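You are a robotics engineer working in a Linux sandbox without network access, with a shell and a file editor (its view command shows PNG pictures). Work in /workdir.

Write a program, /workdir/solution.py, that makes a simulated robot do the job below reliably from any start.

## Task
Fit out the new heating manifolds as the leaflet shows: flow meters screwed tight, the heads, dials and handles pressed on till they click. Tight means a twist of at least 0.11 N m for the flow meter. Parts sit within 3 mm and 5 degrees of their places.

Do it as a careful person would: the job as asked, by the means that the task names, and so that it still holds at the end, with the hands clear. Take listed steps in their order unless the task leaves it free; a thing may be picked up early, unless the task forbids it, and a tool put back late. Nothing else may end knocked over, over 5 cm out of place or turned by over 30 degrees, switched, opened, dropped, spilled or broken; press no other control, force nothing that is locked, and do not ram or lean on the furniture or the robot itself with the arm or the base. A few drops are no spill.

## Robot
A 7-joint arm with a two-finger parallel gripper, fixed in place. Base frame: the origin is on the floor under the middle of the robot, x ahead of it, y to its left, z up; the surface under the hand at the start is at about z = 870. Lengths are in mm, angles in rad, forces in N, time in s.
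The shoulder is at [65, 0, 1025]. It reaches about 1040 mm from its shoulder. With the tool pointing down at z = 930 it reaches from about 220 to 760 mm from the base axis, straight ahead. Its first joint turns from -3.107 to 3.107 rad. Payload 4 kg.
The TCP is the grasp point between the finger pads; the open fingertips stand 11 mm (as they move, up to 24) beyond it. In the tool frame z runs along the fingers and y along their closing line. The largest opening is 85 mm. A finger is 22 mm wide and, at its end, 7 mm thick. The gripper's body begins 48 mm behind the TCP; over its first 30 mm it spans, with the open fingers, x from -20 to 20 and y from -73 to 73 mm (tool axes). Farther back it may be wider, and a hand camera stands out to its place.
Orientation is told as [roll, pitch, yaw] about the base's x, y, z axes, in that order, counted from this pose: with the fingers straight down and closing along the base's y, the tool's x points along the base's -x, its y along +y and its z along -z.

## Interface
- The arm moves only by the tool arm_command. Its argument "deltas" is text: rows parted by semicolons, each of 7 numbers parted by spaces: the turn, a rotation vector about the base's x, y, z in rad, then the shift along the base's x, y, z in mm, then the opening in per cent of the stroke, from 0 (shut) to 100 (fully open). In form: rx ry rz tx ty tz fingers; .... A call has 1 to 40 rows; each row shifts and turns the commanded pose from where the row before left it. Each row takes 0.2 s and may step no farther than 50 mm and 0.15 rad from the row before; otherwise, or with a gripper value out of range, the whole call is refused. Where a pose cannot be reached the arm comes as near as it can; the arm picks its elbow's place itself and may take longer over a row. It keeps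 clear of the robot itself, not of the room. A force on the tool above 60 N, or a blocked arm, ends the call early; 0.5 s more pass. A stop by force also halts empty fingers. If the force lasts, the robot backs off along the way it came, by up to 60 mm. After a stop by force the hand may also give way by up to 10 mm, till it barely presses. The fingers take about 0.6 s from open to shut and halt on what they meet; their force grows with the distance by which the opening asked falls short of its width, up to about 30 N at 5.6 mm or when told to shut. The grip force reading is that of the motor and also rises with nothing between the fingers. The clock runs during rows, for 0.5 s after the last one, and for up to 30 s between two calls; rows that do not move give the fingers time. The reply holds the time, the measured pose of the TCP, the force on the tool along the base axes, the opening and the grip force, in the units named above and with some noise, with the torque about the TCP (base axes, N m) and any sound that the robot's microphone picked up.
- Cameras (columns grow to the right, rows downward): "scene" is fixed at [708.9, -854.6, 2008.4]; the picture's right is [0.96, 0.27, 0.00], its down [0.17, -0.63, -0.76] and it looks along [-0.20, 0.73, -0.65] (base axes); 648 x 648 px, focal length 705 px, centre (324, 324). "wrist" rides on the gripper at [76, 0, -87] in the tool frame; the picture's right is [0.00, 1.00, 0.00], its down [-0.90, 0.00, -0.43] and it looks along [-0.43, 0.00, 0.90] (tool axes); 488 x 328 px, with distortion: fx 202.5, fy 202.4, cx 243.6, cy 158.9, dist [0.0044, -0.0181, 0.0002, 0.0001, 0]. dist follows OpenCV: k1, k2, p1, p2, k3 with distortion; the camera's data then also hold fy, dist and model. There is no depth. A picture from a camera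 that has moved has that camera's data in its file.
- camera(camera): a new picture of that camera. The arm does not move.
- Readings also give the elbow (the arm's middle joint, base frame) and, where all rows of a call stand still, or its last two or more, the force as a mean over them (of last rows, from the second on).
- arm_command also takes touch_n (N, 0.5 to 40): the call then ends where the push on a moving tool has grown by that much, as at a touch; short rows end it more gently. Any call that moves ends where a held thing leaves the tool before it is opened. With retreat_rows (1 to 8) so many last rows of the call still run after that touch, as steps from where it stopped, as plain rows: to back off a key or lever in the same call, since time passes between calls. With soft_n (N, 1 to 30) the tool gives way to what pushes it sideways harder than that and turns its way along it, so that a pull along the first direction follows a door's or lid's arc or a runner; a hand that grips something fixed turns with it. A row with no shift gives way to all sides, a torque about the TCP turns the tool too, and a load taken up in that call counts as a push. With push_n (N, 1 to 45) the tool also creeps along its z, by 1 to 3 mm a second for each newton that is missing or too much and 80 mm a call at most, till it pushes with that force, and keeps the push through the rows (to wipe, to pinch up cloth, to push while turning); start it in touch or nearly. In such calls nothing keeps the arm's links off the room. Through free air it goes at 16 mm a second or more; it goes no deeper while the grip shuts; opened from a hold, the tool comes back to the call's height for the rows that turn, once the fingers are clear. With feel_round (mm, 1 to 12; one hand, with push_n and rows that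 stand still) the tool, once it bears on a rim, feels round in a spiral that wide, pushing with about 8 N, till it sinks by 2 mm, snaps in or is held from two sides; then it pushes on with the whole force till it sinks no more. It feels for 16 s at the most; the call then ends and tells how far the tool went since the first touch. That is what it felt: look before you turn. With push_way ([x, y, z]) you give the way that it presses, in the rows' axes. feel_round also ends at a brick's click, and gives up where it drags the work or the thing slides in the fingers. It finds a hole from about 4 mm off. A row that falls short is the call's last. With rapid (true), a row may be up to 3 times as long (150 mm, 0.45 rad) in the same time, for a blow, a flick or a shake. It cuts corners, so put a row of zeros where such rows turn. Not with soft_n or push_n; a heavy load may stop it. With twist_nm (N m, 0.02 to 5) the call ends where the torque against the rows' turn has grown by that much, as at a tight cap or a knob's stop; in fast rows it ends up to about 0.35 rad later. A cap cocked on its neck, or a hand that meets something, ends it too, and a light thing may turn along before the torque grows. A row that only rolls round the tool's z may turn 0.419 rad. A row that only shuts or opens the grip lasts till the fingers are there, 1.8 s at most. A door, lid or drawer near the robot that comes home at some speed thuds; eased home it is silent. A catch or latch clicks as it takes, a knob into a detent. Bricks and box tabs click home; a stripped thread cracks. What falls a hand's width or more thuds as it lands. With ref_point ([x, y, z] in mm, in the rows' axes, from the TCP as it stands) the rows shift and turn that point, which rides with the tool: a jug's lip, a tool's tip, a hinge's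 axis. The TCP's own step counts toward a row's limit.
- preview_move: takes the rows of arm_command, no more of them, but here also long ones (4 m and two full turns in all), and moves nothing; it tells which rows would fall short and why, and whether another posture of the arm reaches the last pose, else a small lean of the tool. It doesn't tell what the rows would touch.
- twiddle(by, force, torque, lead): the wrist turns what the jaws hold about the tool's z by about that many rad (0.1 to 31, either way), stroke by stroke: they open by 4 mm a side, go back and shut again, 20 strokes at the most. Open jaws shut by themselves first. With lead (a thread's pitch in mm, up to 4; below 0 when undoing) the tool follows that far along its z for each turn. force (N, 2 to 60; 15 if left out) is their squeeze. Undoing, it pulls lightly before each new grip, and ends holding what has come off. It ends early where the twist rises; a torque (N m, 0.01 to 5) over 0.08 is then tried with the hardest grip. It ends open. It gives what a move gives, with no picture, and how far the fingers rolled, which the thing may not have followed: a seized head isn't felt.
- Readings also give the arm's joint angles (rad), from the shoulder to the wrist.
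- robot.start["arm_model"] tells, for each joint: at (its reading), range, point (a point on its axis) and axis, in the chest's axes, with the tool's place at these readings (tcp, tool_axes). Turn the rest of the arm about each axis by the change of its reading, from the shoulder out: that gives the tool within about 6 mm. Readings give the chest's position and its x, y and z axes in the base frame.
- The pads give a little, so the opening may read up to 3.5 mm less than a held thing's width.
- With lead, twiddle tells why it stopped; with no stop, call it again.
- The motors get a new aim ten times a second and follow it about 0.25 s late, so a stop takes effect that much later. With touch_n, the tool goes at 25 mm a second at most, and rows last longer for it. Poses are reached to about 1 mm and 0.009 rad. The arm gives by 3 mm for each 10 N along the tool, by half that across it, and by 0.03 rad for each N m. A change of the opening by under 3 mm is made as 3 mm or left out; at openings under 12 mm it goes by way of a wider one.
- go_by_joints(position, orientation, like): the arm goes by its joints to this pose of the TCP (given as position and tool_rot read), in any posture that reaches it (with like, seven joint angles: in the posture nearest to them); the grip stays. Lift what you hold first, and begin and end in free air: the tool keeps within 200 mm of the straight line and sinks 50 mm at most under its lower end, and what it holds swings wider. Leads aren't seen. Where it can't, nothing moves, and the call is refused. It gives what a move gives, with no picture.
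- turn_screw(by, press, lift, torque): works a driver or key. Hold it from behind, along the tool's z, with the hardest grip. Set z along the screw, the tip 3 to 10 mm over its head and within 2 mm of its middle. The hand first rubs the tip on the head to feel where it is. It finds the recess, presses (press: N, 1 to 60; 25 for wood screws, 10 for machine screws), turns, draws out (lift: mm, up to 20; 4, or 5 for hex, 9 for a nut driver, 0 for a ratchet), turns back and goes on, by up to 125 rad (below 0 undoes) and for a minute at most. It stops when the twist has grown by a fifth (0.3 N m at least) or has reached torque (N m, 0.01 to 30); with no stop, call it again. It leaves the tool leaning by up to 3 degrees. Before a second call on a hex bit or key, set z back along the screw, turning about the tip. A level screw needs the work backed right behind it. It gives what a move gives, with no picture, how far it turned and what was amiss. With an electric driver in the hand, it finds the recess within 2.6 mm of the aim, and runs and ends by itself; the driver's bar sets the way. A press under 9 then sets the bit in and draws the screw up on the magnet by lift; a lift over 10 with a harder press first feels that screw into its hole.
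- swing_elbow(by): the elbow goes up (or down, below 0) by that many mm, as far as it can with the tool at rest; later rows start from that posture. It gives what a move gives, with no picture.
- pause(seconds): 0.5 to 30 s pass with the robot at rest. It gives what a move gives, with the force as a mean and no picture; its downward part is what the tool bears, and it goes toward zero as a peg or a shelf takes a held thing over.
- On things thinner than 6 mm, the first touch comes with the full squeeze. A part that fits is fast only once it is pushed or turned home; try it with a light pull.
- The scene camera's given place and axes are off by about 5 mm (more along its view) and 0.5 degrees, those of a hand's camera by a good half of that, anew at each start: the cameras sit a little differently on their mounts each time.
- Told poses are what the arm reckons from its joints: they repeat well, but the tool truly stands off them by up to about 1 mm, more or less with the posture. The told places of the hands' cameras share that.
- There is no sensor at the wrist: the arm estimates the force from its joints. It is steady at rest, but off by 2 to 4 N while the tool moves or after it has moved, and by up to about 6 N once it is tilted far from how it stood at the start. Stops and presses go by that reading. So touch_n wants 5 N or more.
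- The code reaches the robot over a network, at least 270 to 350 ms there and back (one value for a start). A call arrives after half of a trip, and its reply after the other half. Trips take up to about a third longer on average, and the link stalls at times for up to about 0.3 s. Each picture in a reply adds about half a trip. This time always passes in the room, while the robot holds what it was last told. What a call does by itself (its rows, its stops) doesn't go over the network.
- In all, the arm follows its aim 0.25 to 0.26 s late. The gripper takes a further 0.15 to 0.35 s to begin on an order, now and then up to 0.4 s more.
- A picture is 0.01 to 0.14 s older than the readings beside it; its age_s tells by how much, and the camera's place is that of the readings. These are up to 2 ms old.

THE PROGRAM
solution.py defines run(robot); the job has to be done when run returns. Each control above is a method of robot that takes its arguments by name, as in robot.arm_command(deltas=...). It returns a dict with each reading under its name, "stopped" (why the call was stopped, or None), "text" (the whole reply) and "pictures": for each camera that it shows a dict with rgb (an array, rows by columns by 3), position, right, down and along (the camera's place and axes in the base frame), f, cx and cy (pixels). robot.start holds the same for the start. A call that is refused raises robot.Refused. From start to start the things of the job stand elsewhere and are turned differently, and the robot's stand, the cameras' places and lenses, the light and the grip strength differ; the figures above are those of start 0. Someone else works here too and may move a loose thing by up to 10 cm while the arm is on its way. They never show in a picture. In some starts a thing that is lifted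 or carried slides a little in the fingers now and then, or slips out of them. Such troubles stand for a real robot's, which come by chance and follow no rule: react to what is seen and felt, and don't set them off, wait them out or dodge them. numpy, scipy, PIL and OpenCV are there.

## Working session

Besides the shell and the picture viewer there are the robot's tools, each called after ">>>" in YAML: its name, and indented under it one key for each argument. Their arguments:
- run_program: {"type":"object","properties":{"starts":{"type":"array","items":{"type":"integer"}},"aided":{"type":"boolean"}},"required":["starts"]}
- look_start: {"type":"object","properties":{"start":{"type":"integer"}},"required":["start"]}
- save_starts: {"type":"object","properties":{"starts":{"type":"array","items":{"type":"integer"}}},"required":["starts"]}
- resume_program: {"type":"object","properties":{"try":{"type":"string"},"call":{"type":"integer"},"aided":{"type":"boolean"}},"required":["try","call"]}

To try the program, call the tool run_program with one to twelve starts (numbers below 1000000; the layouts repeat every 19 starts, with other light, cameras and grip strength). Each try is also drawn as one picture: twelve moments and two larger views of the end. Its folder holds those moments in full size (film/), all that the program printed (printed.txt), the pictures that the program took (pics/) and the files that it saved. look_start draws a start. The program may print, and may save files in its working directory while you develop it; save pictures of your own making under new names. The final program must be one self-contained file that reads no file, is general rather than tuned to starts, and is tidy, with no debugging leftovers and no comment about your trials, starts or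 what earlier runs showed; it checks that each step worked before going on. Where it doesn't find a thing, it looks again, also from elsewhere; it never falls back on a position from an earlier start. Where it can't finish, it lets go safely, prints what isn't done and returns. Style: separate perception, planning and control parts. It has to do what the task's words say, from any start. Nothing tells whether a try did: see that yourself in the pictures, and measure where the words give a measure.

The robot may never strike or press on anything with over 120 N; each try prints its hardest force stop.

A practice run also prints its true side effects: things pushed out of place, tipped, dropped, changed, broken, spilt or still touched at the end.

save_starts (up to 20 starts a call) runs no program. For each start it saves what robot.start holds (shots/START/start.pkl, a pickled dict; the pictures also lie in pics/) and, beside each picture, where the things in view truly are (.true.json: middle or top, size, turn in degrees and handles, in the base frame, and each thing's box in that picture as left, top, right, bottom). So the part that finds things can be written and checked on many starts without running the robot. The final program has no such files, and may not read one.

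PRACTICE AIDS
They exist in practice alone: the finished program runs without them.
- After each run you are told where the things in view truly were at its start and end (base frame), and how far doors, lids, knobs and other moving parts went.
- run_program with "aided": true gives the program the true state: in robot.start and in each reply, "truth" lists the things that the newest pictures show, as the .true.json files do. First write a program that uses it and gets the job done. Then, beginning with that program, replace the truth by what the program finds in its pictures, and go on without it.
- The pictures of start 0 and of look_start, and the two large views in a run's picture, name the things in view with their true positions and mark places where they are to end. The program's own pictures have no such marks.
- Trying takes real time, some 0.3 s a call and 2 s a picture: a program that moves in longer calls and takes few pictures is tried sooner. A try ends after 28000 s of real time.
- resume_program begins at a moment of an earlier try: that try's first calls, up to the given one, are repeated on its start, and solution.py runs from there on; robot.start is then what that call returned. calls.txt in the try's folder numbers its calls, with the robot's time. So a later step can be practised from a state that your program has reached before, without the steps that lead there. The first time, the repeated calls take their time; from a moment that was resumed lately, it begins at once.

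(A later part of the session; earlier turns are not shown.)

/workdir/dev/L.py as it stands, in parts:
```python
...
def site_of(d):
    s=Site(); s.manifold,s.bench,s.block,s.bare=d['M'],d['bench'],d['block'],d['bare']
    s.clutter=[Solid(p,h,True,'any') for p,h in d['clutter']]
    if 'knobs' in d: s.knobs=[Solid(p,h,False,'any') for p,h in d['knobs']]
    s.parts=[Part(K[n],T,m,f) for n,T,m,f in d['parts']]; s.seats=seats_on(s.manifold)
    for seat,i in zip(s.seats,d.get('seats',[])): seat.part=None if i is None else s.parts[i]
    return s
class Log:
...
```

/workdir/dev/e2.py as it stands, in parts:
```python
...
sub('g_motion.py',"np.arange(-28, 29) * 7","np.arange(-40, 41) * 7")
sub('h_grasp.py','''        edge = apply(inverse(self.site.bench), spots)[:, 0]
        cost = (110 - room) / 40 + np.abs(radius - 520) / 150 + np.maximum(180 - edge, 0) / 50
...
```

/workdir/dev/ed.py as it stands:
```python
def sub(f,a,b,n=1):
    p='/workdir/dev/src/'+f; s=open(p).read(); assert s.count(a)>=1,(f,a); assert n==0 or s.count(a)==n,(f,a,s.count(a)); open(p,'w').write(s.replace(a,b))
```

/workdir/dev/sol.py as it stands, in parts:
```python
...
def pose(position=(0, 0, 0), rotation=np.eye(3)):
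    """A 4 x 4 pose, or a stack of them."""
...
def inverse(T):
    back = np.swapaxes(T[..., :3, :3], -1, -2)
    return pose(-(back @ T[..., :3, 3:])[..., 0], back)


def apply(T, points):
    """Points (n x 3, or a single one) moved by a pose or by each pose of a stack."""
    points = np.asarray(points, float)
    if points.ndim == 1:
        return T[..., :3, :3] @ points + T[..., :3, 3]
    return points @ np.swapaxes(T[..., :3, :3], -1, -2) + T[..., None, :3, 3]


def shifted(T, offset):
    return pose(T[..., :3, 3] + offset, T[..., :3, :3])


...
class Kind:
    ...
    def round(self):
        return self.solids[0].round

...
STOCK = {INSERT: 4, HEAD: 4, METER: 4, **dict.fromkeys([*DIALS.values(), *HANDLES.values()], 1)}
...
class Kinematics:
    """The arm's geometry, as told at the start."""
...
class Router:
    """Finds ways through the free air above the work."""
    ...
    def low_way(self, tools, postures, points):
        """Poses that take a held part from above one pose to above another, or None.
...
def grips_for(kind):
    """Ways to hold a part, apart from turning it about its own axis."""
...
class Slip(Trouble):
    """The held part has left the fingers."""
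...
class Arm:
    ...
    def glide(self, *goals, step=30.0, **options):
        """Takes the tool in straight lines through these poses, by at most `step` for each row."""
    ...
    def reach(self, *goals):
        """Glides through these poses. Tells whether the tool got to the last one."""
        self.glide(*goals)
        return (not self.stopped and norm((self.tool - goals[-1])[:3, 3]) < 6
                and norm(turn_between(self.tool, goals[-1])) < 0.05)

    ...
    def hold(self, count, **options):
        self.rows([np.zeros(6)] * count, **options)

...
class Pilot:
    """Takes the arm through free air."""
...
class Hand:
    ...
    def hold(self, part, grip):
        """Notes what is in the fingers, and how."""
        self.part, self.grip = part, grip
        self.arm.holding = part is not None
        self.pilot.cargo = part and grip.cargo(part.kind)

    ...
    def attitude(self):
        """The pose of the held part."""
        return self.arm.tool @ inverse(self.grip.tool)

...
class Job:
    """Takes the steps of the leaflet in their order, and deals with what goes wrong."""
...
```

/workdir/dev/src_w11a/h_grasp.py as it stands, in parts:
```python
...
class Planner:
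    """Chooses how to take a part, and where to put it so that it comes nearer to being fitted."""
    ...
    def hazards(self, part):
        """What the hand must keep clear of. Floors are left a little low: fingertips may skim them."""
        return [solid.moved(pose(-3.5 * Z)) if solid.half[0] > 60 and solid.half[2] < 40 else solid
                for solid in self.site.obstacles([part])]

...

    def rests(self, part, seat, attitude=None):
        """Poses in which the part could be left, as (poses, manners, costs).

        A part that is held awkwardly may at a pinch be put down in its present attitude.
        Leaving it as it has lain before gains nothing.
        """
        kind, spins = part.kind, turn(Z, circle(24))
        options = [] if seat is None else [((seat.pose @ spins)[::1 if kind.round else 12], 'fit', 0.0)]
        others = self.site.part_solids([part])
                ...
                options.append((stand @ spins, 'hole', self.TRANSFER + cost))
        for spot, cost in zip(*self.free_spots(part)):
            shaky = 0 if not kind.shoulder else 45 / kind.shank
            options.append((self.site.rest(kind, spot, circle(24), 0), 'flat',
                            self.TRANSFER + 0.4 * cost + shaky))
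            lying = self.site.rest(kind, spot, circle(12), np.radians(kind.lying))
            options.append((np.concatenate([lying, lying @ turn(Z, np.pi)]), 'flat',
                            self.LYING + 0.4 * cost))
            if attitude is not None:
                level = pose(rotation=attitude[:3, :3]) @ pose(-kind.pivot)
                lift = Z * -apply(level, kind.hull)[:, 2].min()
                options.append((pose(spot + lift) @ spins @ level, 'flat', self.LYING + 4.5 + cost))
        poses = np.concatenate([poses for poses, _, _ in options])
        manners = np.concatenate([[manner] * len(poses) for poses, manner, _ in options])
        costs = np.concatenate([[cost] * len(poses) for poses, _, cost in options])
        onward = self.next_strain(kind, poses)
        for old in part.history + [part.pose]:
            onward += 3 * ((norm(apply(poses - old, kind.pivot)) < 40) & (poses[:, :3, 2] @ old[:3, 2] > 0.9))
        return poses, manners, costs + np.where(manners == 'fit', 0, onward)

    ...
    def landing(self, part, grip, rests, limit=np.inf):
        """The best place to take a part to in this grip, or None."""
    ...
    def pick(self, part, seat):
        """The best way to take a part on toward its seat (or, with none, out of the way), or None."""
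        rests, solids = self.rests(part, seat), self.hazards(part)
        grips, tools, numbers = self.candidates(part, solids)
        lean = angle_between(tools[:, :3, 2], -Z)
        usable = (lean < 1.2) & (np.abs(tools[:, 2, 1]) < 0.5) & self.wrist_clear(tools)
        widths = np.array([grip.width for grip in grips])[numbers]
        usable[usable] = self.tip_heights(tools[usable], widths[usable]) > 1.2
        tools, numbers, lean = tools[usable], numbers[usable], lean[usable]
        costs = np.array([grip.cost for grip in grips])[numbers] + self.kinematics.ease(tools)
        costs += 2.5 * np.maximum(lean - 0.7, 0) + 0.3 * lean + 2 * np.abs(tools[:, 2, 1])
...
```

```bash
cd /workdir/dev; export OMP_NUM_THREADS=1; cat x11.py; python x11.py 25_81 "947,984" "(-3,-58,26)" 45; cat src/e_parts.py
```

```text
from L import *
# crops round a point (M frame) in the pictures between two calls
L=Log(sys.argv[1]); a,b=eval(sys.argv[2]); h=int(sys.argv[4]) if len(sys.argv)>4 else 50; ims=[]
M=L.sites[0][2]['M']; at=apply(M,eval(sys.argv[3])); s=max(1,180//h)
for n in [k for k in L.pics if a<=k<=b]:
    v=L.view(n); px=v.project(at)
    if not(10<px[0]<478 and 10<px[1]<318) or v.scale(at)<float(os.environ.get('MINS',0.6)) or v.read(v.open_sight,px[None])[0]<1: continue
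    later=[r for m,kw,r in L.sites if m>=n]; site=site_of(later[0] if later else L.sites[-1][2])
    im=overlay(v,[x for p in site.loose if norm(p.middle-at)<70 for x in p.solids] if os.environ.get('OV','1')=='1' else [],at,h,s); cv2.putText(im,str(n),(5,22),0,0.7,(0,255,255),2); ims.append(im)
print(len(ims)); ims=[ims[int(i)] for i in np.linspace(0,len(ims)-1,min(len(ims),int(os.environ.get('N',12))))]
while len(ims)%4: ims.append(ims[0]*0)
cv2.imwrite('/workdir/dev/a.png',np.vstack([np.hstack(ims[i:i+4]) for i in range(0,len(ims),4)]))
15


# =============================================================================
# Perception: the parts
# =============================================================================

LOOKALIKES = {'red': ('red', 'any'), 'white': ('white', 'steel', 'room', 'any'),
              'blue': ('blue', 'any'), 'brass': ('brass', 'room', 'any')}


class Evidence:
    """What a picture says for or against each paint, apart from what known things explain."""

    def __init__(self, view, known):
        self.view = view
        tints, white = view.tints(), PAINTS.index('white')
        self.votes = np.float16(np.maximum(2 * np.moveaxis(view.paints, -1, 0), LOOKS['gloom'](*tints)) - 1)
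        self.votes[white] = np.maximum(self.votes[white], LOOKS['shade'](*tints) - 1)
        self.depth = np.where(view.open_sight > 0, np.float32(np.inf), np.float32(0))
        self.explain(known, 'room')

    def explain(self, solids, elsewhere=''):
        depth, number = self.view.render(solids)
        self.depth = np.minimum(self.depth, depth)
        colours = [solid.colour for solid in solids] + [elsewhere]
        for votes, paint in zip(self.votes, PAINTS):
            alike = np.uint8([colour in LOOKALIKES[paint] for colour in colours])[number]
            alike = cv2.dilate(alike, np.ones((3, 3), np.uint8)) > 0
            votes[alike] = np.minimum(votes[alike], 0)

    def cells(self, pixels):
        columns, rows = np.moveaxis(np.rint(pixels).astype(int), -1, 0)
        return np.clip(rows, 0, self.depth.shape[0] - 1), np.clip(columns, 0, self.depth.shape[1] - 1)

    def depth_at(self, pixels):
        return self.depth[self.cells(pixels)]

    def sample(self, points, paints):
        """The votes at these points, and whether the points are in sight."""
        rows, columns = self.cells(self.view.project(points))
        in_sight = self.depth[rows, columns] > norm(points - self.view.eye) - 2
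        return self.votes[paints, rows, columns].astype(float), in_sight

    def worth(self, point):
        """How much this picture counts for what lies round a point."""
        pixel = self.view.project(point)
        inside = np.all((pixel > -10) & (pixel < np.add(self.view.lens.size[::-1], 10)))
        return inside * min(self.view.scale(point), 1.2) ** 2 * unit(self.view.eye - point)[2]


def weigh(kind, poses, evidence):
    """For each pose: the area that the pictures bear out, the area in sight and the whole area.

    `evidence` holds pairs of a weight and a picture's evidence. What a part hides of
    itself is allowed for only where a single pose is weighed.
    """
    points, normals, paints = kind.patches
    places = apply(poses, points)
    sums = 0
    for weight, picture in evidence:
        toward = unit(apply(inverse(poses), picture.view.eye) - kind.pivot)
        areas = weight * np.maximum(toward @ normals.T, 0)
        if len(poses) == 1:
            areas *= ~hidden(kind.solids, apply(inverse(poses[0]), picture.view.eye), points)
        votes, in_sight = picture.sample(places, paints)
        sums = sums + np.stack([areas * in_sight * votes, areas * in_sight, areas]).sum(-1)
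    return sums


def best_pictures(evidence, point, count=4):
    """The pictures that show a place best, with weights that add up to one."""
    around = point + np.vstack([heading(circle(6)) * 14, Z * 8])
    worths = np.array([picture.worth(point) * picture.sample(around, 0)[1].mean()
                       for picture in evidence])
    order = [i for i in np.argsort(-worths)[:count] if worths[i] > max(0.05, 0.15 * worths.max())]
    return [(worths[i] / worths[order].sum(), evidence[i]) for i in order]


def buried(kind, poses, solids):
    """For each pose, the share of the part that would be inside these solids."""
    return np.mean(clearance(solids, apply(poses, kind.skin[::5]), 1.0) < -2.5, -1)


def guess_poses(kinds, seed, pictures, site):
    """The likeliest parts, in rough poses, near a seed."""
    random = np.random.default_rng(0)
    fixtures = [solid for solid in site.fixtures() if solid.distance(seed) < 50]

    def rank(kind, tilt, states):
        poses = site.rest(kind, seed + states * (1, 1, 0), states[:, 2], np.radians(tilt))
        gain, seen, _ = weigh(kind, poses, pictures)
        gain -= 0.05 * seen * (tilt != kind.tilts[0]) + 800 * buried(kind, poses, fixtures)
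        order = np.argsort(-gain)
        return gain[order[0]], kind, poses[order[0]], tilt, states[order]

    guesses = []
    for kind in kinds:
        size = max(solid.half[0] for solid in kind.solids)
        for tilt in kind.tilts:
            plain = kind.round and tilt % 180 == 0
            rings = ((0.3, 6), (0.6, 12), (0.9, 12)) if plain else ((0.55, 6),)
            offsets = np.vstack([np.zeros(3)] + [heading(circle(n)) * r * size for r, n in rings])
            for yaws in np.split(circle(1 if plain else 12), 1 if tilt % 180 == 0 else 3):
                guesses.append(rank(kind, tilt, np.vstack([offsets + Z * yaw for yaw in yaws])))
    for spread in (1.0, 0.8, 0.6, 0.4, 0.25):
        best = max(guess[0] for guess in guesses)
        guesses = [guess for guess in guesses if guess[0] >= best - spread * (0.6 * abs(best) + 100)]
        for i, (_, kind, _, tilt, states) in enumerate(guesses):
            elite = states[:int(6 * spread) + 1]
            noise = random.normal(size=(36, 3)) * spread * (4.5, 4.5, 0.2)
            guesses[i] = rank(kind, tilt, np.vstack([elite, elite[np.arange(36) % len(elite)] + noise]))
    guesses = [guess[:3] for guess in guesses]
    guesses += [(weigh(kind, T[None], pictures)[0, 0], kind, T) for kind in kinds
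                for T in site.stands(kind) if norm((T[:3, 3] - seed)[:2]) < 30]
    guesses.sort(key=lambda guess: -guess[0])
    parts = [Part(kind, T) for gain, kind, T in guesses if gain > max(0.55 * guesses[0][0], 10)]
    return [part for i, part in enumerate(parts) if not any(map(part.near, parts[:i]))][:4]


def seeds(evidence, site):
    """Places on the bench with paint that nothing known explains, as (paints, point)."""
    cell = 4.0
    grid = bench_grid(site.bench, cell)
    grid[..., 2] = site.floor(grid) + 20
    total, count = 0, 0.05
    for picture in evidence:
        votes, in_sight = picture.sample(grid, np.arange(len(PAINTS))[:, None, None])
        weight = in_sight * picture.view.scale(grid) ** 2 * unit(picture.view.eye - grid)[..., 2] ** 4
        total, count = total + weight * np.maximum(votes, 0), count + weight
    shares = ndimage.gaussian_filter(total / count, (0, 6 / cell, 6 / cell))
    nearby = ndimage.maximum_filter(shares, (1, 9, 9)) > 0.12
    shares[PAINTS.index('brass')] *= 0.45
    share = shares.max(0)
    peaks = np.argwhere((share == ndimage.maximum_filter(share, 5)) & (share > 0.1))
    for row, column in sorted(peaks, key=lambda cell: -share[tuple(cell)]):
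        yield set(itertools.compress(PAINTS, nearby[:, row, column])), grid[row, column]


def trace_edges(kind, T, picture, reach):
    """Searches a picture for the edges of a part within `reach` pixels of where they should be.

    Returns points in the part's frame, the normals in the picture, where along them
    the edges are, how clear each is (0 to 1), and which way along them is outward.
    """
    view, solids = picture.view, moved(kind.solids, T)
    spacing = max(1.5, 2.0 / view.scale(T[:3, 3]))
    points, tangents, insets = map(np.vstack, zip(*[solid.edges(view.eye, spacing) for solid in solids]))
    pixels = view.project(points)
    normals = unit(view.project(points + 0.1 * tangents) - pixels)[:, ::-1] * (1, -1)
    distances = norm(points - view.eye)
    keep = cast(solids, view.eye, unit(points - view.eye))[0] > distances - 0.3
    for side in (-2, 2):
        keep &= picture.depth_at(pixels + side * normals) > distances - 4
    paints = np.array([PAINTS.index(s.colour) if s.colour in PAINTS else -1 for s in solids] + [-1])
    before, after = (paints[cast(solids, view.eye, view.rays(pixels + side * normals))[1]]
                     for side in (-0.5, 0.5))
    keep &= before != after
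    points, normals, before, after = (a[keep] for a in (points + insets, normals, before, after))
    pixels = view.project(points)

    steps = np.arange(-reach - 2, reach + 2.1, 0.5)
    lines = pixels[:, None] + steps[:, None] * normals[:, None]
    rgb, shares = view.read(view.smooth, lines), view.read(view.paints, lines)
    shares = np.concatenate([shares, np.zeros_like(shares[..., :1])], -1)
    each = np.arange(len(points))
    fall = shares[each, :, before] - shares[each, :, after]
    fall = (fall[:, :-6] + fall[:, 1:-5] - fall[:, 5:-1] - fall[:, 6:]) / 2
    change = norm(rgb[:, 4:-2] - rgb[:, 2:-4]) / (norm(rgb[:, 3:-3]) + 30)
    steps = steps[3:-3]
    response = change * np.clip(fall + 0.1, 0, 0.7) * np.exp(-0.7 * (steps / reach) ** 2)
    best = response[:, 1:-1].argmax(1) + 1
    found = steps[best] + 0.5 * peak(*(change[each, best + i] for i in (-1, 0, 1)))
    return (apply(inverse(T), points), normals, np.sum(pixels * normals, 1) + found,
            ramp(response[each, best], 0.005, 0.04), 1.0 * (after < 0) - (before < 0))


def fit_outline(kind, T, pictures, leeway, axes=np.eye(3), reaches=(4, 3, 2, 1.5)):
    """Fits a part's pose to its edges. Returns the pose and the share of edges that agree.

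    `leeway` is how far the pose may be off, along and about the given axes. A seventh
    unknown is by how many pixels blur and glare make the part look swollen.
    """
    stiffness = block_diag(axes, axes, 1).T / np.r_[leeway, 0.25][:, None]
    prior = stiffness.T @ stiffness
    probes = np.vstack([np.zeros(6), np.diag([0.1] * 3 + [0.003] * 3)])
    step, agreed = np.zeros(7), 0.0
    for reach in reaches:
        poses = nudged(T, step[:6] + probes, kind.pivot)
        traces = []
        for picture in pictures:
            points, normals, places, *rest = trace_edges(kind, poses[0], picture, reach)
            traces.append((places - np.sum(picture.view.project(apply(poses, points)) * normals, -1), *rest))
        misses, clearness, outward = map(np.hstack, zip(*traces))
        if len(clearness) < 12:
            return T, 0.0
        slopes = np.vstack([(misses[0] - misses[1:]) / np.diag(probes[1:])[:, None], outward]).T
        miss, change = misses[0] - step[6] * outward, np.zeros(7)
        for _ in range(5):
            left = miss - slopes @ change
            weighted = slopes.T * 0.5 * clearness / (1 + (left / (0.35 * reach)) ** 2)
            change = np.linalg.solve(weighted @ slopes + prior, weighted @ miss - prior @ step)
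        step += change
        agreed = np.mean(clearness * (np.abs(left) < 1))
    return nudged(T, step[:6], kind.pivot), agreed


def fit_resting(kind, T, evidence, site):
    """Refines the pose of a part that rests on something. Also tells how many edges agree."""
    pictures = [picture for _, picture in best_pictures(evidence, apply(T, kind.pivot))]
    if not pictures:
        return T, 0.0
    rise, lean = (2.5, 0.07) if len(pictures) > 1 else (1.0, 0.03)
    T, agreed = fit_outline(kind, T, pictures, (8, 8, rise, lean, lean, 0.3))
    middle = apply(T, kind.pivot)
    tilt = min(np.radians(kind.tilts), key=lambda tilt: abs(tilt - angle_between(T[:3, 2], Z)))
    level = np.cross(Z, T[:3, 2])
    yaw = np.arctan2(level[1], level[0]) if kind.round and norm(level) > 0.3 else yaw_of(T)
    props = [solid for solid in site.fixtures() if solid.distance(middle) < 45]
    propped = clearance(props, apply(T, kind.hull) + 4 * Z, 10.0).min() < 3.5
    for plain in [*site.stands(kind), site.rest(kind, middle, yaw, tilt)]:
        if norm(apply(plain, kind.pivot) - middle) < 7 and angle_between(plain[:3, 2], T[:3, 2]) < 0.22:
            plain, plainly = fit_outline(kind, plain, pictures, (8, 8, 0.15, 0.002, 0.002, 0.3),
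                                         reaches=(3, 2, 1.5))
            if plainly > (0.9 if propped else 0.8) * agreed:
                return plain, plainly
    return T, agreed


def appraise(part, evidence):
    """The area that the pictures bear out, its share of what is in sight, and the share in sight."""
    pictures = best_pictures(evidence, part.middle)
    if not pictures:
        return 0.0, 0.0, 0.0
    gain, seen, whole = weigh(part.kind, part.pose[None], pictures)[:, 0]
    return gain, gain / (seen + 0.05 * whole), seen / whole


def convincing(merit, share):
    """Whether edges and paint together show that a part is there."""
    return merit > 0.36 and share > min(0.05, 0.55 - merit)


def empty_port(part, pictures):
    """Whether what seems an insert in a port shows that port's rim and bore, not an even brass top."""
    if part.kind is not INSERT or part.middle[2] < BENCH_LEVEL + 70:
        return False
    face = np.vstack([heading(circle(16)) * radius for radius in (4.5, 6.5, 8.5)]) + Z * 30.7
    for view in (picture.view for _, picture in pictures):
        pixels = view.project(apply(part.pose, face))
        bright, dim = np.percentile(view.read(view.smooth, pixels)[:, 0] + 4, (85, 15))
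        if bright < 1.75 * dim and view.read(view.paints, pixels)[:, PAINTS.index('brass')].mean() > 0.12:
            return False
    return True


def bore_up(part, pictures):
    """Whether what seems an upright head shows no button, being upside down."""
    if part.kind is not HEAD or part.tilt > 0.6:
        return False
    button = apply(part.pose, heading(circle(8)) * 4 + Z * HEAD.length)
    return max(picture.sample(button, PAINTS.index('blue'))[0].mean() for _, picture in pictures) < -0.1


def has_room(part, site, taken):
    """Whether a part can be where it seems to be, beside what is known and the solids just found."""
    others = site.part_solids() + taken
    if site.standing(part):
        return clearance(taken + [solid for other in site.loose for solid in other.solids], part.middle) > 1
    return (buried(part.kind, part.pose, site.fixtures()) < 0.08
            and buried(part.kind, part.pose, others) < 0.2 and clearance(others, part.middle) > 1)


def identify(paints, seed, evidence, site, hints, taken):
    """The part that best explains the paint at a seed, or None."""
    pictures = best_pictures(evidence, seed)
    kinds = [kind for kind in site.wanted() if paints & set(kind.signs)]
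    if not pictures or not kinds or clearance(taken, seed) < 6:
        return None
    guesses = guess_poses(kinds, seed, pictures, site)
    guesses += [hint for hint in hints if hint.kind in kinds and clearance(hint.solids, seed) < 10]
    options = {None: 0}
    for guess in guesses:
        part = Part(guess.kind, *fit_resting(guess.kind, guess.pose, evidence, site))
        gain, share, in_sight = appraise(part, evidence)
        if (convincing(part.merit, share) and in_sight > 0.3 and has_room(part, site, taken)
                and not empty_port(part, pictures) and not bore_up(part, pictures)):
            options[part] = max(gain + 20, 1) * part.merit ** 2
    return max(options, key=options.get)


def spot_parts(evidence, site, hints=()):
    """Parts that show in the pictures and are not known yet. Hints are parts seen there before.

    A poor fit waits till the good ones have explained what they can.
    """
    found = []
    perched = [Part(kind, perch) for kind in site.missing() for perch in site.perches(kind)]
    hints = [*hints, *[part for part in perched if appraise(part, evidence)[1] > -0.1]]
    queue = [*seeds(evidence, site), *[(set(hint.kind.signs), hint.middle) for hint in hints]]
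    for strict in (True, False):
        queue, leads = [], queue
        for lead in leads:
            part = identify(*lead, evidence, site, hints, [solid for part in found for solid in part.solids])
            if part and strict and part.doubtful:
                queue.append(lead)
            elif part:
                found.append(part)
                for picture in evidence:
                    picture.explain(part.solids)
    return found


def review(views, site, subject=None):
    """Brings the loose parts of the site, and above all the subject, in line with new pictures."""
    loose = site.loose
    evidence = [Evidence(view, site.scenery(loose)) for view in views]
    doubted = []
    for part in loose:
        others = site.part_solids([part])
        clear = [picture for picture in evidence if picture.worth(part.middle) > 0.1
                 and hidden(others, picture.view.eye, apply(part.pose, part.kind.hull)).mean() < 0.3]
        if clear:
            _, share, in_sight = appraise(part, clear)
            close = part is subject or max(picture.worth(part.middle) for picture in clear) > 1
            if in_sight > 0.6 and (close or share < -0.2):
                doubted.append(part)
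    site.parts = [part for part in site.parts if part not in doubted]
    for picture in evidence:
        picture.explain([solid for part in site.loose for solid in part.solids])
    found = spot_parts(evidence, site, doubted)
    site.astray = sorted(doubted, key=lambda old: old is not subject) + site.astray
    for old in list(site.astray):
        alike = [part for part in found if part.kind is old.kind and norm(part.middle - old.middle) < 110]
        if alike:
            new = min(alike, key=lambda part: norm(part.middle - old.middle))
            found.remove(new)
            old.pose, old.merit = new.pose, new.merit
            site.astray.remove(old)
            site.parts.append(old)
    site.parts += found


def track(part, views, site):
    """A part's pose refined in new pictures: None if it is not there, unchanged if it is hidden."""
    kind, evidence = part.kind, [Evidence(view, site.scenery([part])) for view in views]
    if appraise(part, evidence[-1:])[2] < 0.3:
        return part.pose
    for chosen in (evidence[-1:], evidence):
        seen = Part(kind, *fit_resting(kind, part.pose, chosen, site))
        shows = seen.merit > 0.5 or convincing(seen.merit + 0.06, appraise(seen, chosen)[1])
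        if not shows or norm(seen.middle - part.middle) > 6:
            return None
    swing = np.cross(part.pose[:3, 2], seen.pose[:3, 2]) if kind.round else turn_between(part.pose, seen.pose)
    return nudged(part.pose, np.r_[seen.middle - part.middle, swing], kind.pivot)


def fit_in_hand(kind, T, view, site):
    """The pose of a held part. The given one stands unless the part has plainly slid or turned.

    One picture tells little of depth, so the part is taken to slide downward only.
    """
    picture, across = Evidence(view, site.scenery()), view.tool[:3, 1]
    down = unit(across * across[2] - Z)
    axes, pads = frame(down, np.cross(across, down)), apply(view.tool, Z * (fingertip(view.opening) - 8))
    steps = np.array([np.r_[down * slide, across * angle] for slide in np.arange(-2, 15, 2.0)
                      for angle in np.linspace(-0.75, 0.75, 21)])
    poses = nudged(T, steps, apply(inverse(T), pads))
    gains, _, wholes = weigh(kind, poses, [(1.0, picture)])
    guess = poses[np.argmax(gains / wholes.mean() - norm(steps * (1, 1, 1, 20, 20, 20)) / 150)]
    fits = [fit_outline(kind, T, [picture], (1.2, 0.8, 1.2, 0.01, 0.03, 0.01), axes, (3, 2, 1.5))]
    fits += [fit_outline(kind, start, [picture], (0.7, 0.8, 4, 0.02, 0.1, 0.02), axes, (5, 3, 2, 1.5))
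             for start in (T, guess)]
    gains, areas, _ = np.hstack([weigh(kind, fit[None], [(1.0, picture)]) for fit, _ in fits])
    merits, shares = np.array([merit for _, merit in fits]), gains / (areas[0] + 1)
    best = 1 + np.argmax((merits + shares)[1:])
    seen = fits[best][0]
    pixels = norm(view.project(apply(seen, kind.hull)) - view.project(apply(T, kind.hull))).mean()
    plain = merits[best] > max(merits[0] + 0.15, 0.45) and shares[best] > shares[0] + 0.05 and pixels > 3
    return seen if plain else T


def seated(seat, views, site):
    """Whether a part is home on its seat, as far as the pictures tell."""
    kind, others = seat.kind, [other.part for other in (seat, seat.base) if other]
    evidence = [Evidence(view, site.scenery(others)) for view in views]
    best = best_pictures(evidence, apply(seat.pose, kind.pivot) + Z * 12)
    if not best or appraise(seat.part, evidence)[2] < 0.5:
        return True
    if empty_port(seat.part, best):
        return False
    pictures = [picture for _, picture in best]
    fits = [fit_outline(kind, T, pictures, (0.4, 0.4, 3, 0.01, 0.01, 0.03), reaches=(3, 2, 1.5))
            for T in (seat.pose, seat.perch)]
    T, merit = max(fits, key=lambda fit: fit[1])
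    return merit > 0.4 and (T - seat.pose)[2, 3] < 4
```

View /workdir/dev/a.png

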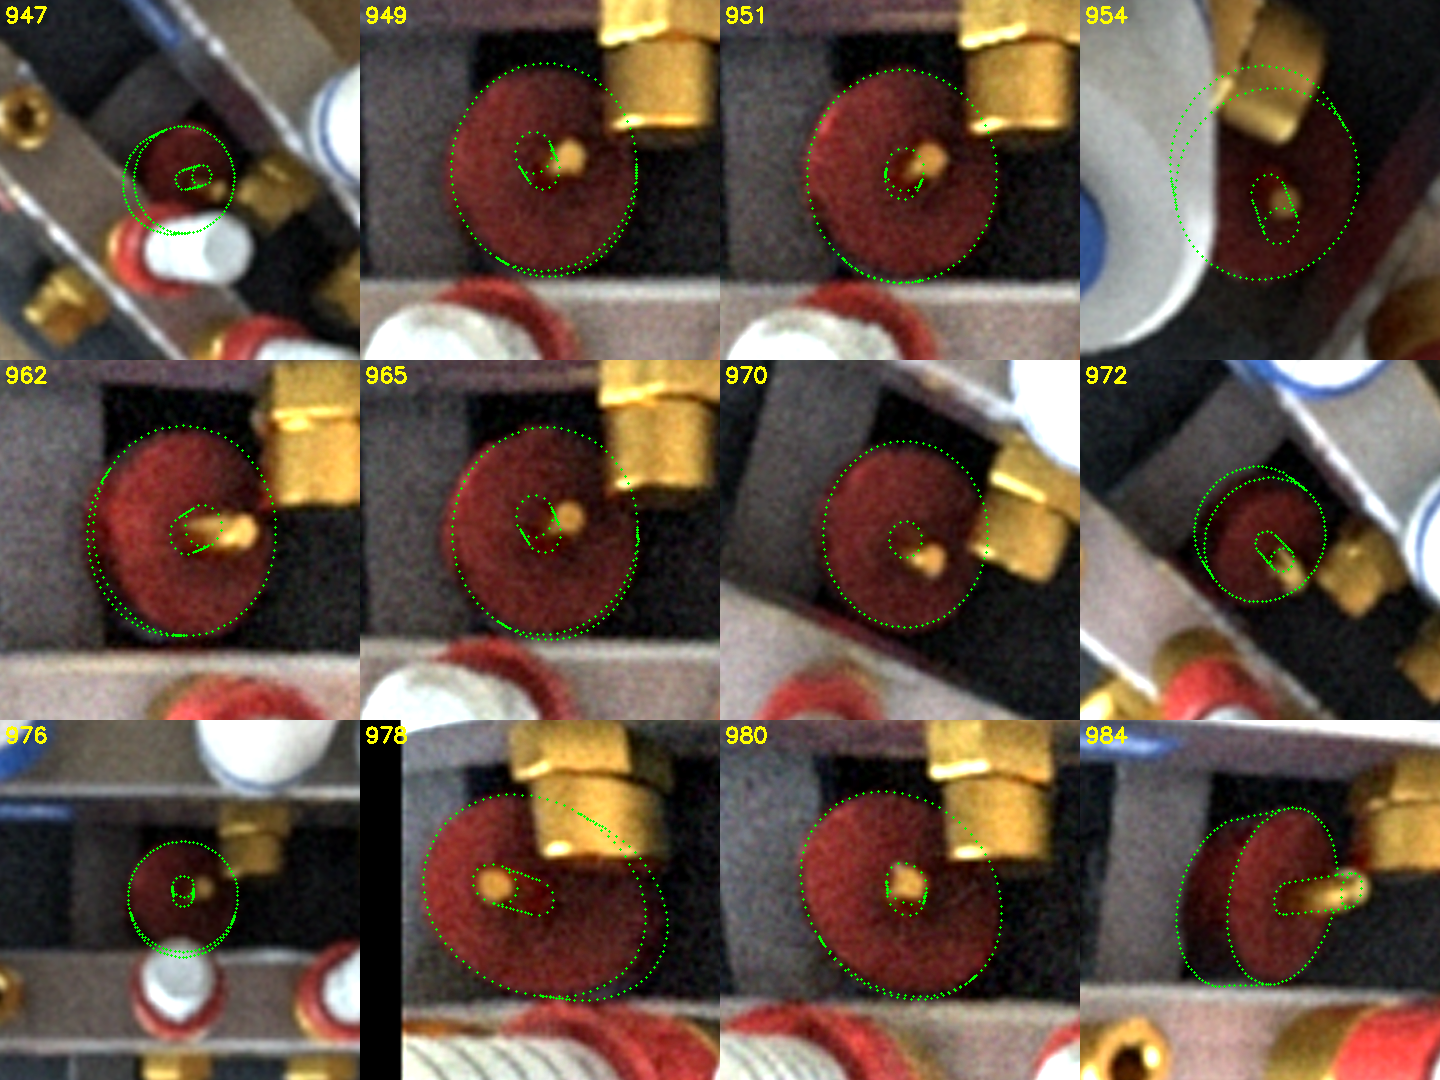

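```bash
cd /workdir/dev; export OMP_NUM_THREADS=1; cat > e3.py <<'EOF'
from ed import *
sub('h_grasp.py','def rests(self, part, seat, attitude=None):','def rests(self, part, seat, attitude):')
sub('h_grasp.py','''            if attitude is not None:
                level = pose(rotation=attitude[:3, :3]) @ pose(-kind.pivot)
                lift = Z * -apply(level, kind.hull)[:, 2].min()
                options.append((pose(spot + lift) @ spins @ level, 'flat', self.LYING + 4.5 + cost))
''','''            level = pose(rotation=attitude[:3, :3]) @ pose(-kind.pivot)
            lift = Z * -apply(level, kind.hull)[:, 2].min()
            options.append((pose(spot + lift) @ spins @ level, 'flat', self.LYING + 4.5 + 0.4 * cost))
''')
sub('h_grasp.py','rests, solids = self.rests(part, seat), self.hazards(part)','rests, solids = self.rests(part, seat, part.pose), self.hazards(part)')
EOF
python e3.py; python build.py rec.py; cat > pk1.py <<'EOF'
from L import *
L=Log(sys.argv[1]); kin=Kinematics(L.start)
for n,kw,r in L.sites:
    if kw['tag']!='pick' or n not in eval(sys.argv[2]): continue
    site=site_of(r); part=site.parts[kw['part']]; seat=None if kw['seat'] is None else site.seats[kw['seat']]
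    pl=Planner(kin,site,Router(kin,site)); t=time.time(); k=pl.pick(part,seat); Mi=inverse(site.manifold)
    print(n,part.kind.name,apply(Mi,part.middle).round(),(Mi@part.pose)[:3,2].round(2),k and 'c%.1f w%.0f/%d sl%.0f z%s out%s -> %s'%(k.cost,k.grip.width,k.opening,np.degrees(k.grip.slant),(Mi@k.path[2])[:3,2].round(2),(Mi[:3,:3]@k.way_out).round(2),k.landing.manner),'%.1fs'%(time.time()-t))
EOF
python pk1.py 25_81 "(949,954,965,990,995,1002,1220)"; cat build.py
```

```text
949 red dial [ -1. -59.  20.] [-0. -0. -1.] None 0.5s
954 red dial [ -4. -58.  24.] [ 0.06  0.14 -0.99] None 0.3s
965 red dial [ -2. -59.  20.] [ 0.  0. -1.] None 0.3s
990 red dial [ -3. -58.  26.] [ 0.03  0.31 -0.95] None 0.4s
995 red dial [ -4. -58.  26.] [-0.01  0.28 -0.96] None 0.5s
1002 red dial [ -3. -58.  25.] [-0.02  0.33 -0.94] None 0.4s
1220 red dial [ -4. -57.  26.] [-0.02  0.35 -0.94] None 0.5s
import glob,sys
def source(upto='z'):
    return ''.join(open(f).read() for f in sorted(glob.glob('/workdir/dev/src/*.py')) if f.split('/')[-1][0]<=upto)
if __name__=='__main__':
    s=source()
    open('/workdir/dev/sol.py','w').write(s)
    for extra in sys.argv[1:]: s+='\n\n'+open(extra).read()
    open('/workdir/solution.py','w').write(s)
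```

```bash
cd /workdir/dev; export OMP_NUM_THREADS=1; python - <<'EOF'
from L import *
for k in STOCK:
    gs=grips_for(k); d={}
    for g in gs: d.setdefault((g.width,round(np.degrees(g.slant))),[]).append(g)
    print(k.name,len(gs),{w:[s for (ww,s) in d if ww==w] for w in set(w for w,s in d)})
EOF
```

```text
valve insert 530 {36: [90], 22: [0, 15, 30, 45, 60, 75, 90, 105, 120, 135, 150, 165, 180]}
valve head 1538 {40: [0, 15, 30, 45, 60, 75, 90, 105, 120, 135, 150, 165, 180], 53: [90]}
flow meter 1210 {17: [0, 15, 30, 45, 60, 75, 90, 105, 120, 135], 66: [90], 27: [0, 15, 30, 45, 60, 75, 90, 105, 120, 135, 150, 165, 180]}
blue dial 612 {32: [90], 40: [0, 15, 30, 45, 60, 75, 90, 105, 120, 135, 150, 165, 180], 7.5: [90, 105, 120, 135, 150, 165, 180]}
red dial 612 {32: [90], 40: [0, 15, 30, 45, 60, 75, 90, 105, 120, 135, 150, 165, 180], 7.5: [90, 105, 120, 135, 150, 165, 180]}
blue handle 1388 {16: [0, 15, 30, 45, 60, 75, 90, 105, 120, 135, 150, 165, 180], 28: [90], 54: [0, 15, 30, 45, 60, 75, 90, 105, 120, 135, 150, 165, 180], 22: [60, 75, 90, 105, 120, 135, 150, 165, 180]}
red handle 1388 {16: [0, 15, 30, 45, 60, 75, 90, 105, 120, 135, 150, 165, 180], 28: [90], 54: [0, 15, 30, 45, 60, 75, 90, 105, 120, 135, 150, 165, 180], 22: [60, 75, 90, 105, 120, 135, 150, 165, 180]}
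```

```bash
cd /workdir/dev; export OMP_NUM_THREADS=1; cat > droptest.py <<'EOF'
_ferry = Pilot.ferry
_drops = {}
def _dropping_ferry(self, posture, path):
    """Practice only: lets parts go over the manifolds."""
    arm, site = self.arm, self.router.site
    Mi = inverse(site.manifold); end = apply(Mi, path[2][:3, 3])
    rng = _drops.setdefault('rng', np.random.default_rng(int(abs(site.manifold[0, 3]) * 1e4) % 100000))
    key = (int(np.sign(end[0])), int(round(end[1] / 25)), int(self.arm.opening // 10))
    onseat = abs(end[0]) < 62 and -260 < end[1] < 90 and end[2] > 75
    n = _drops[key] = _drops.get(key, 0) + 1
    if onseat and rng.uniform() < (0.75 if n == 1 else 0.3 if n == 2 else 0):
        way = self.router.low_way((arm.tool, path[1]), (arm.joints, posture), self.points)
        if way is not None:
            p = apply(Mi, way[:, :3, 3]); over = np.flatnonzero((np.abs(p[:, 0]) < 80) & (p[:, 1] > -300) & (p[:, 1] < 105) & (p[:, 2] > 100))
            arm.reach(way[0]); width = arm.opening
            if rng.uniform() < 0.4 or len(over) < 2:
                arm.reach(*way); arm.reach(shifted(path[1], Z * rng.uniform(0, 25)))
                arm.holding = False; arm.asked = width + 4; arm.hold(3)
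            else:
                i = max(int(rng.choice(over)) - 2, 1); arm.reach(*way[:i])
                arm.holding = False; arm.asked = width + 4; arm.glide(*way[i - 1:i + 4])
            raise Slip('PRACTICE DROP')
    _ferry(self, posture, path)
Pilot.ferry = _dropping_ferry
Job.TRIES = 9
EOF
python build.py droptest.py rec.py
```

```text
(no output)
```

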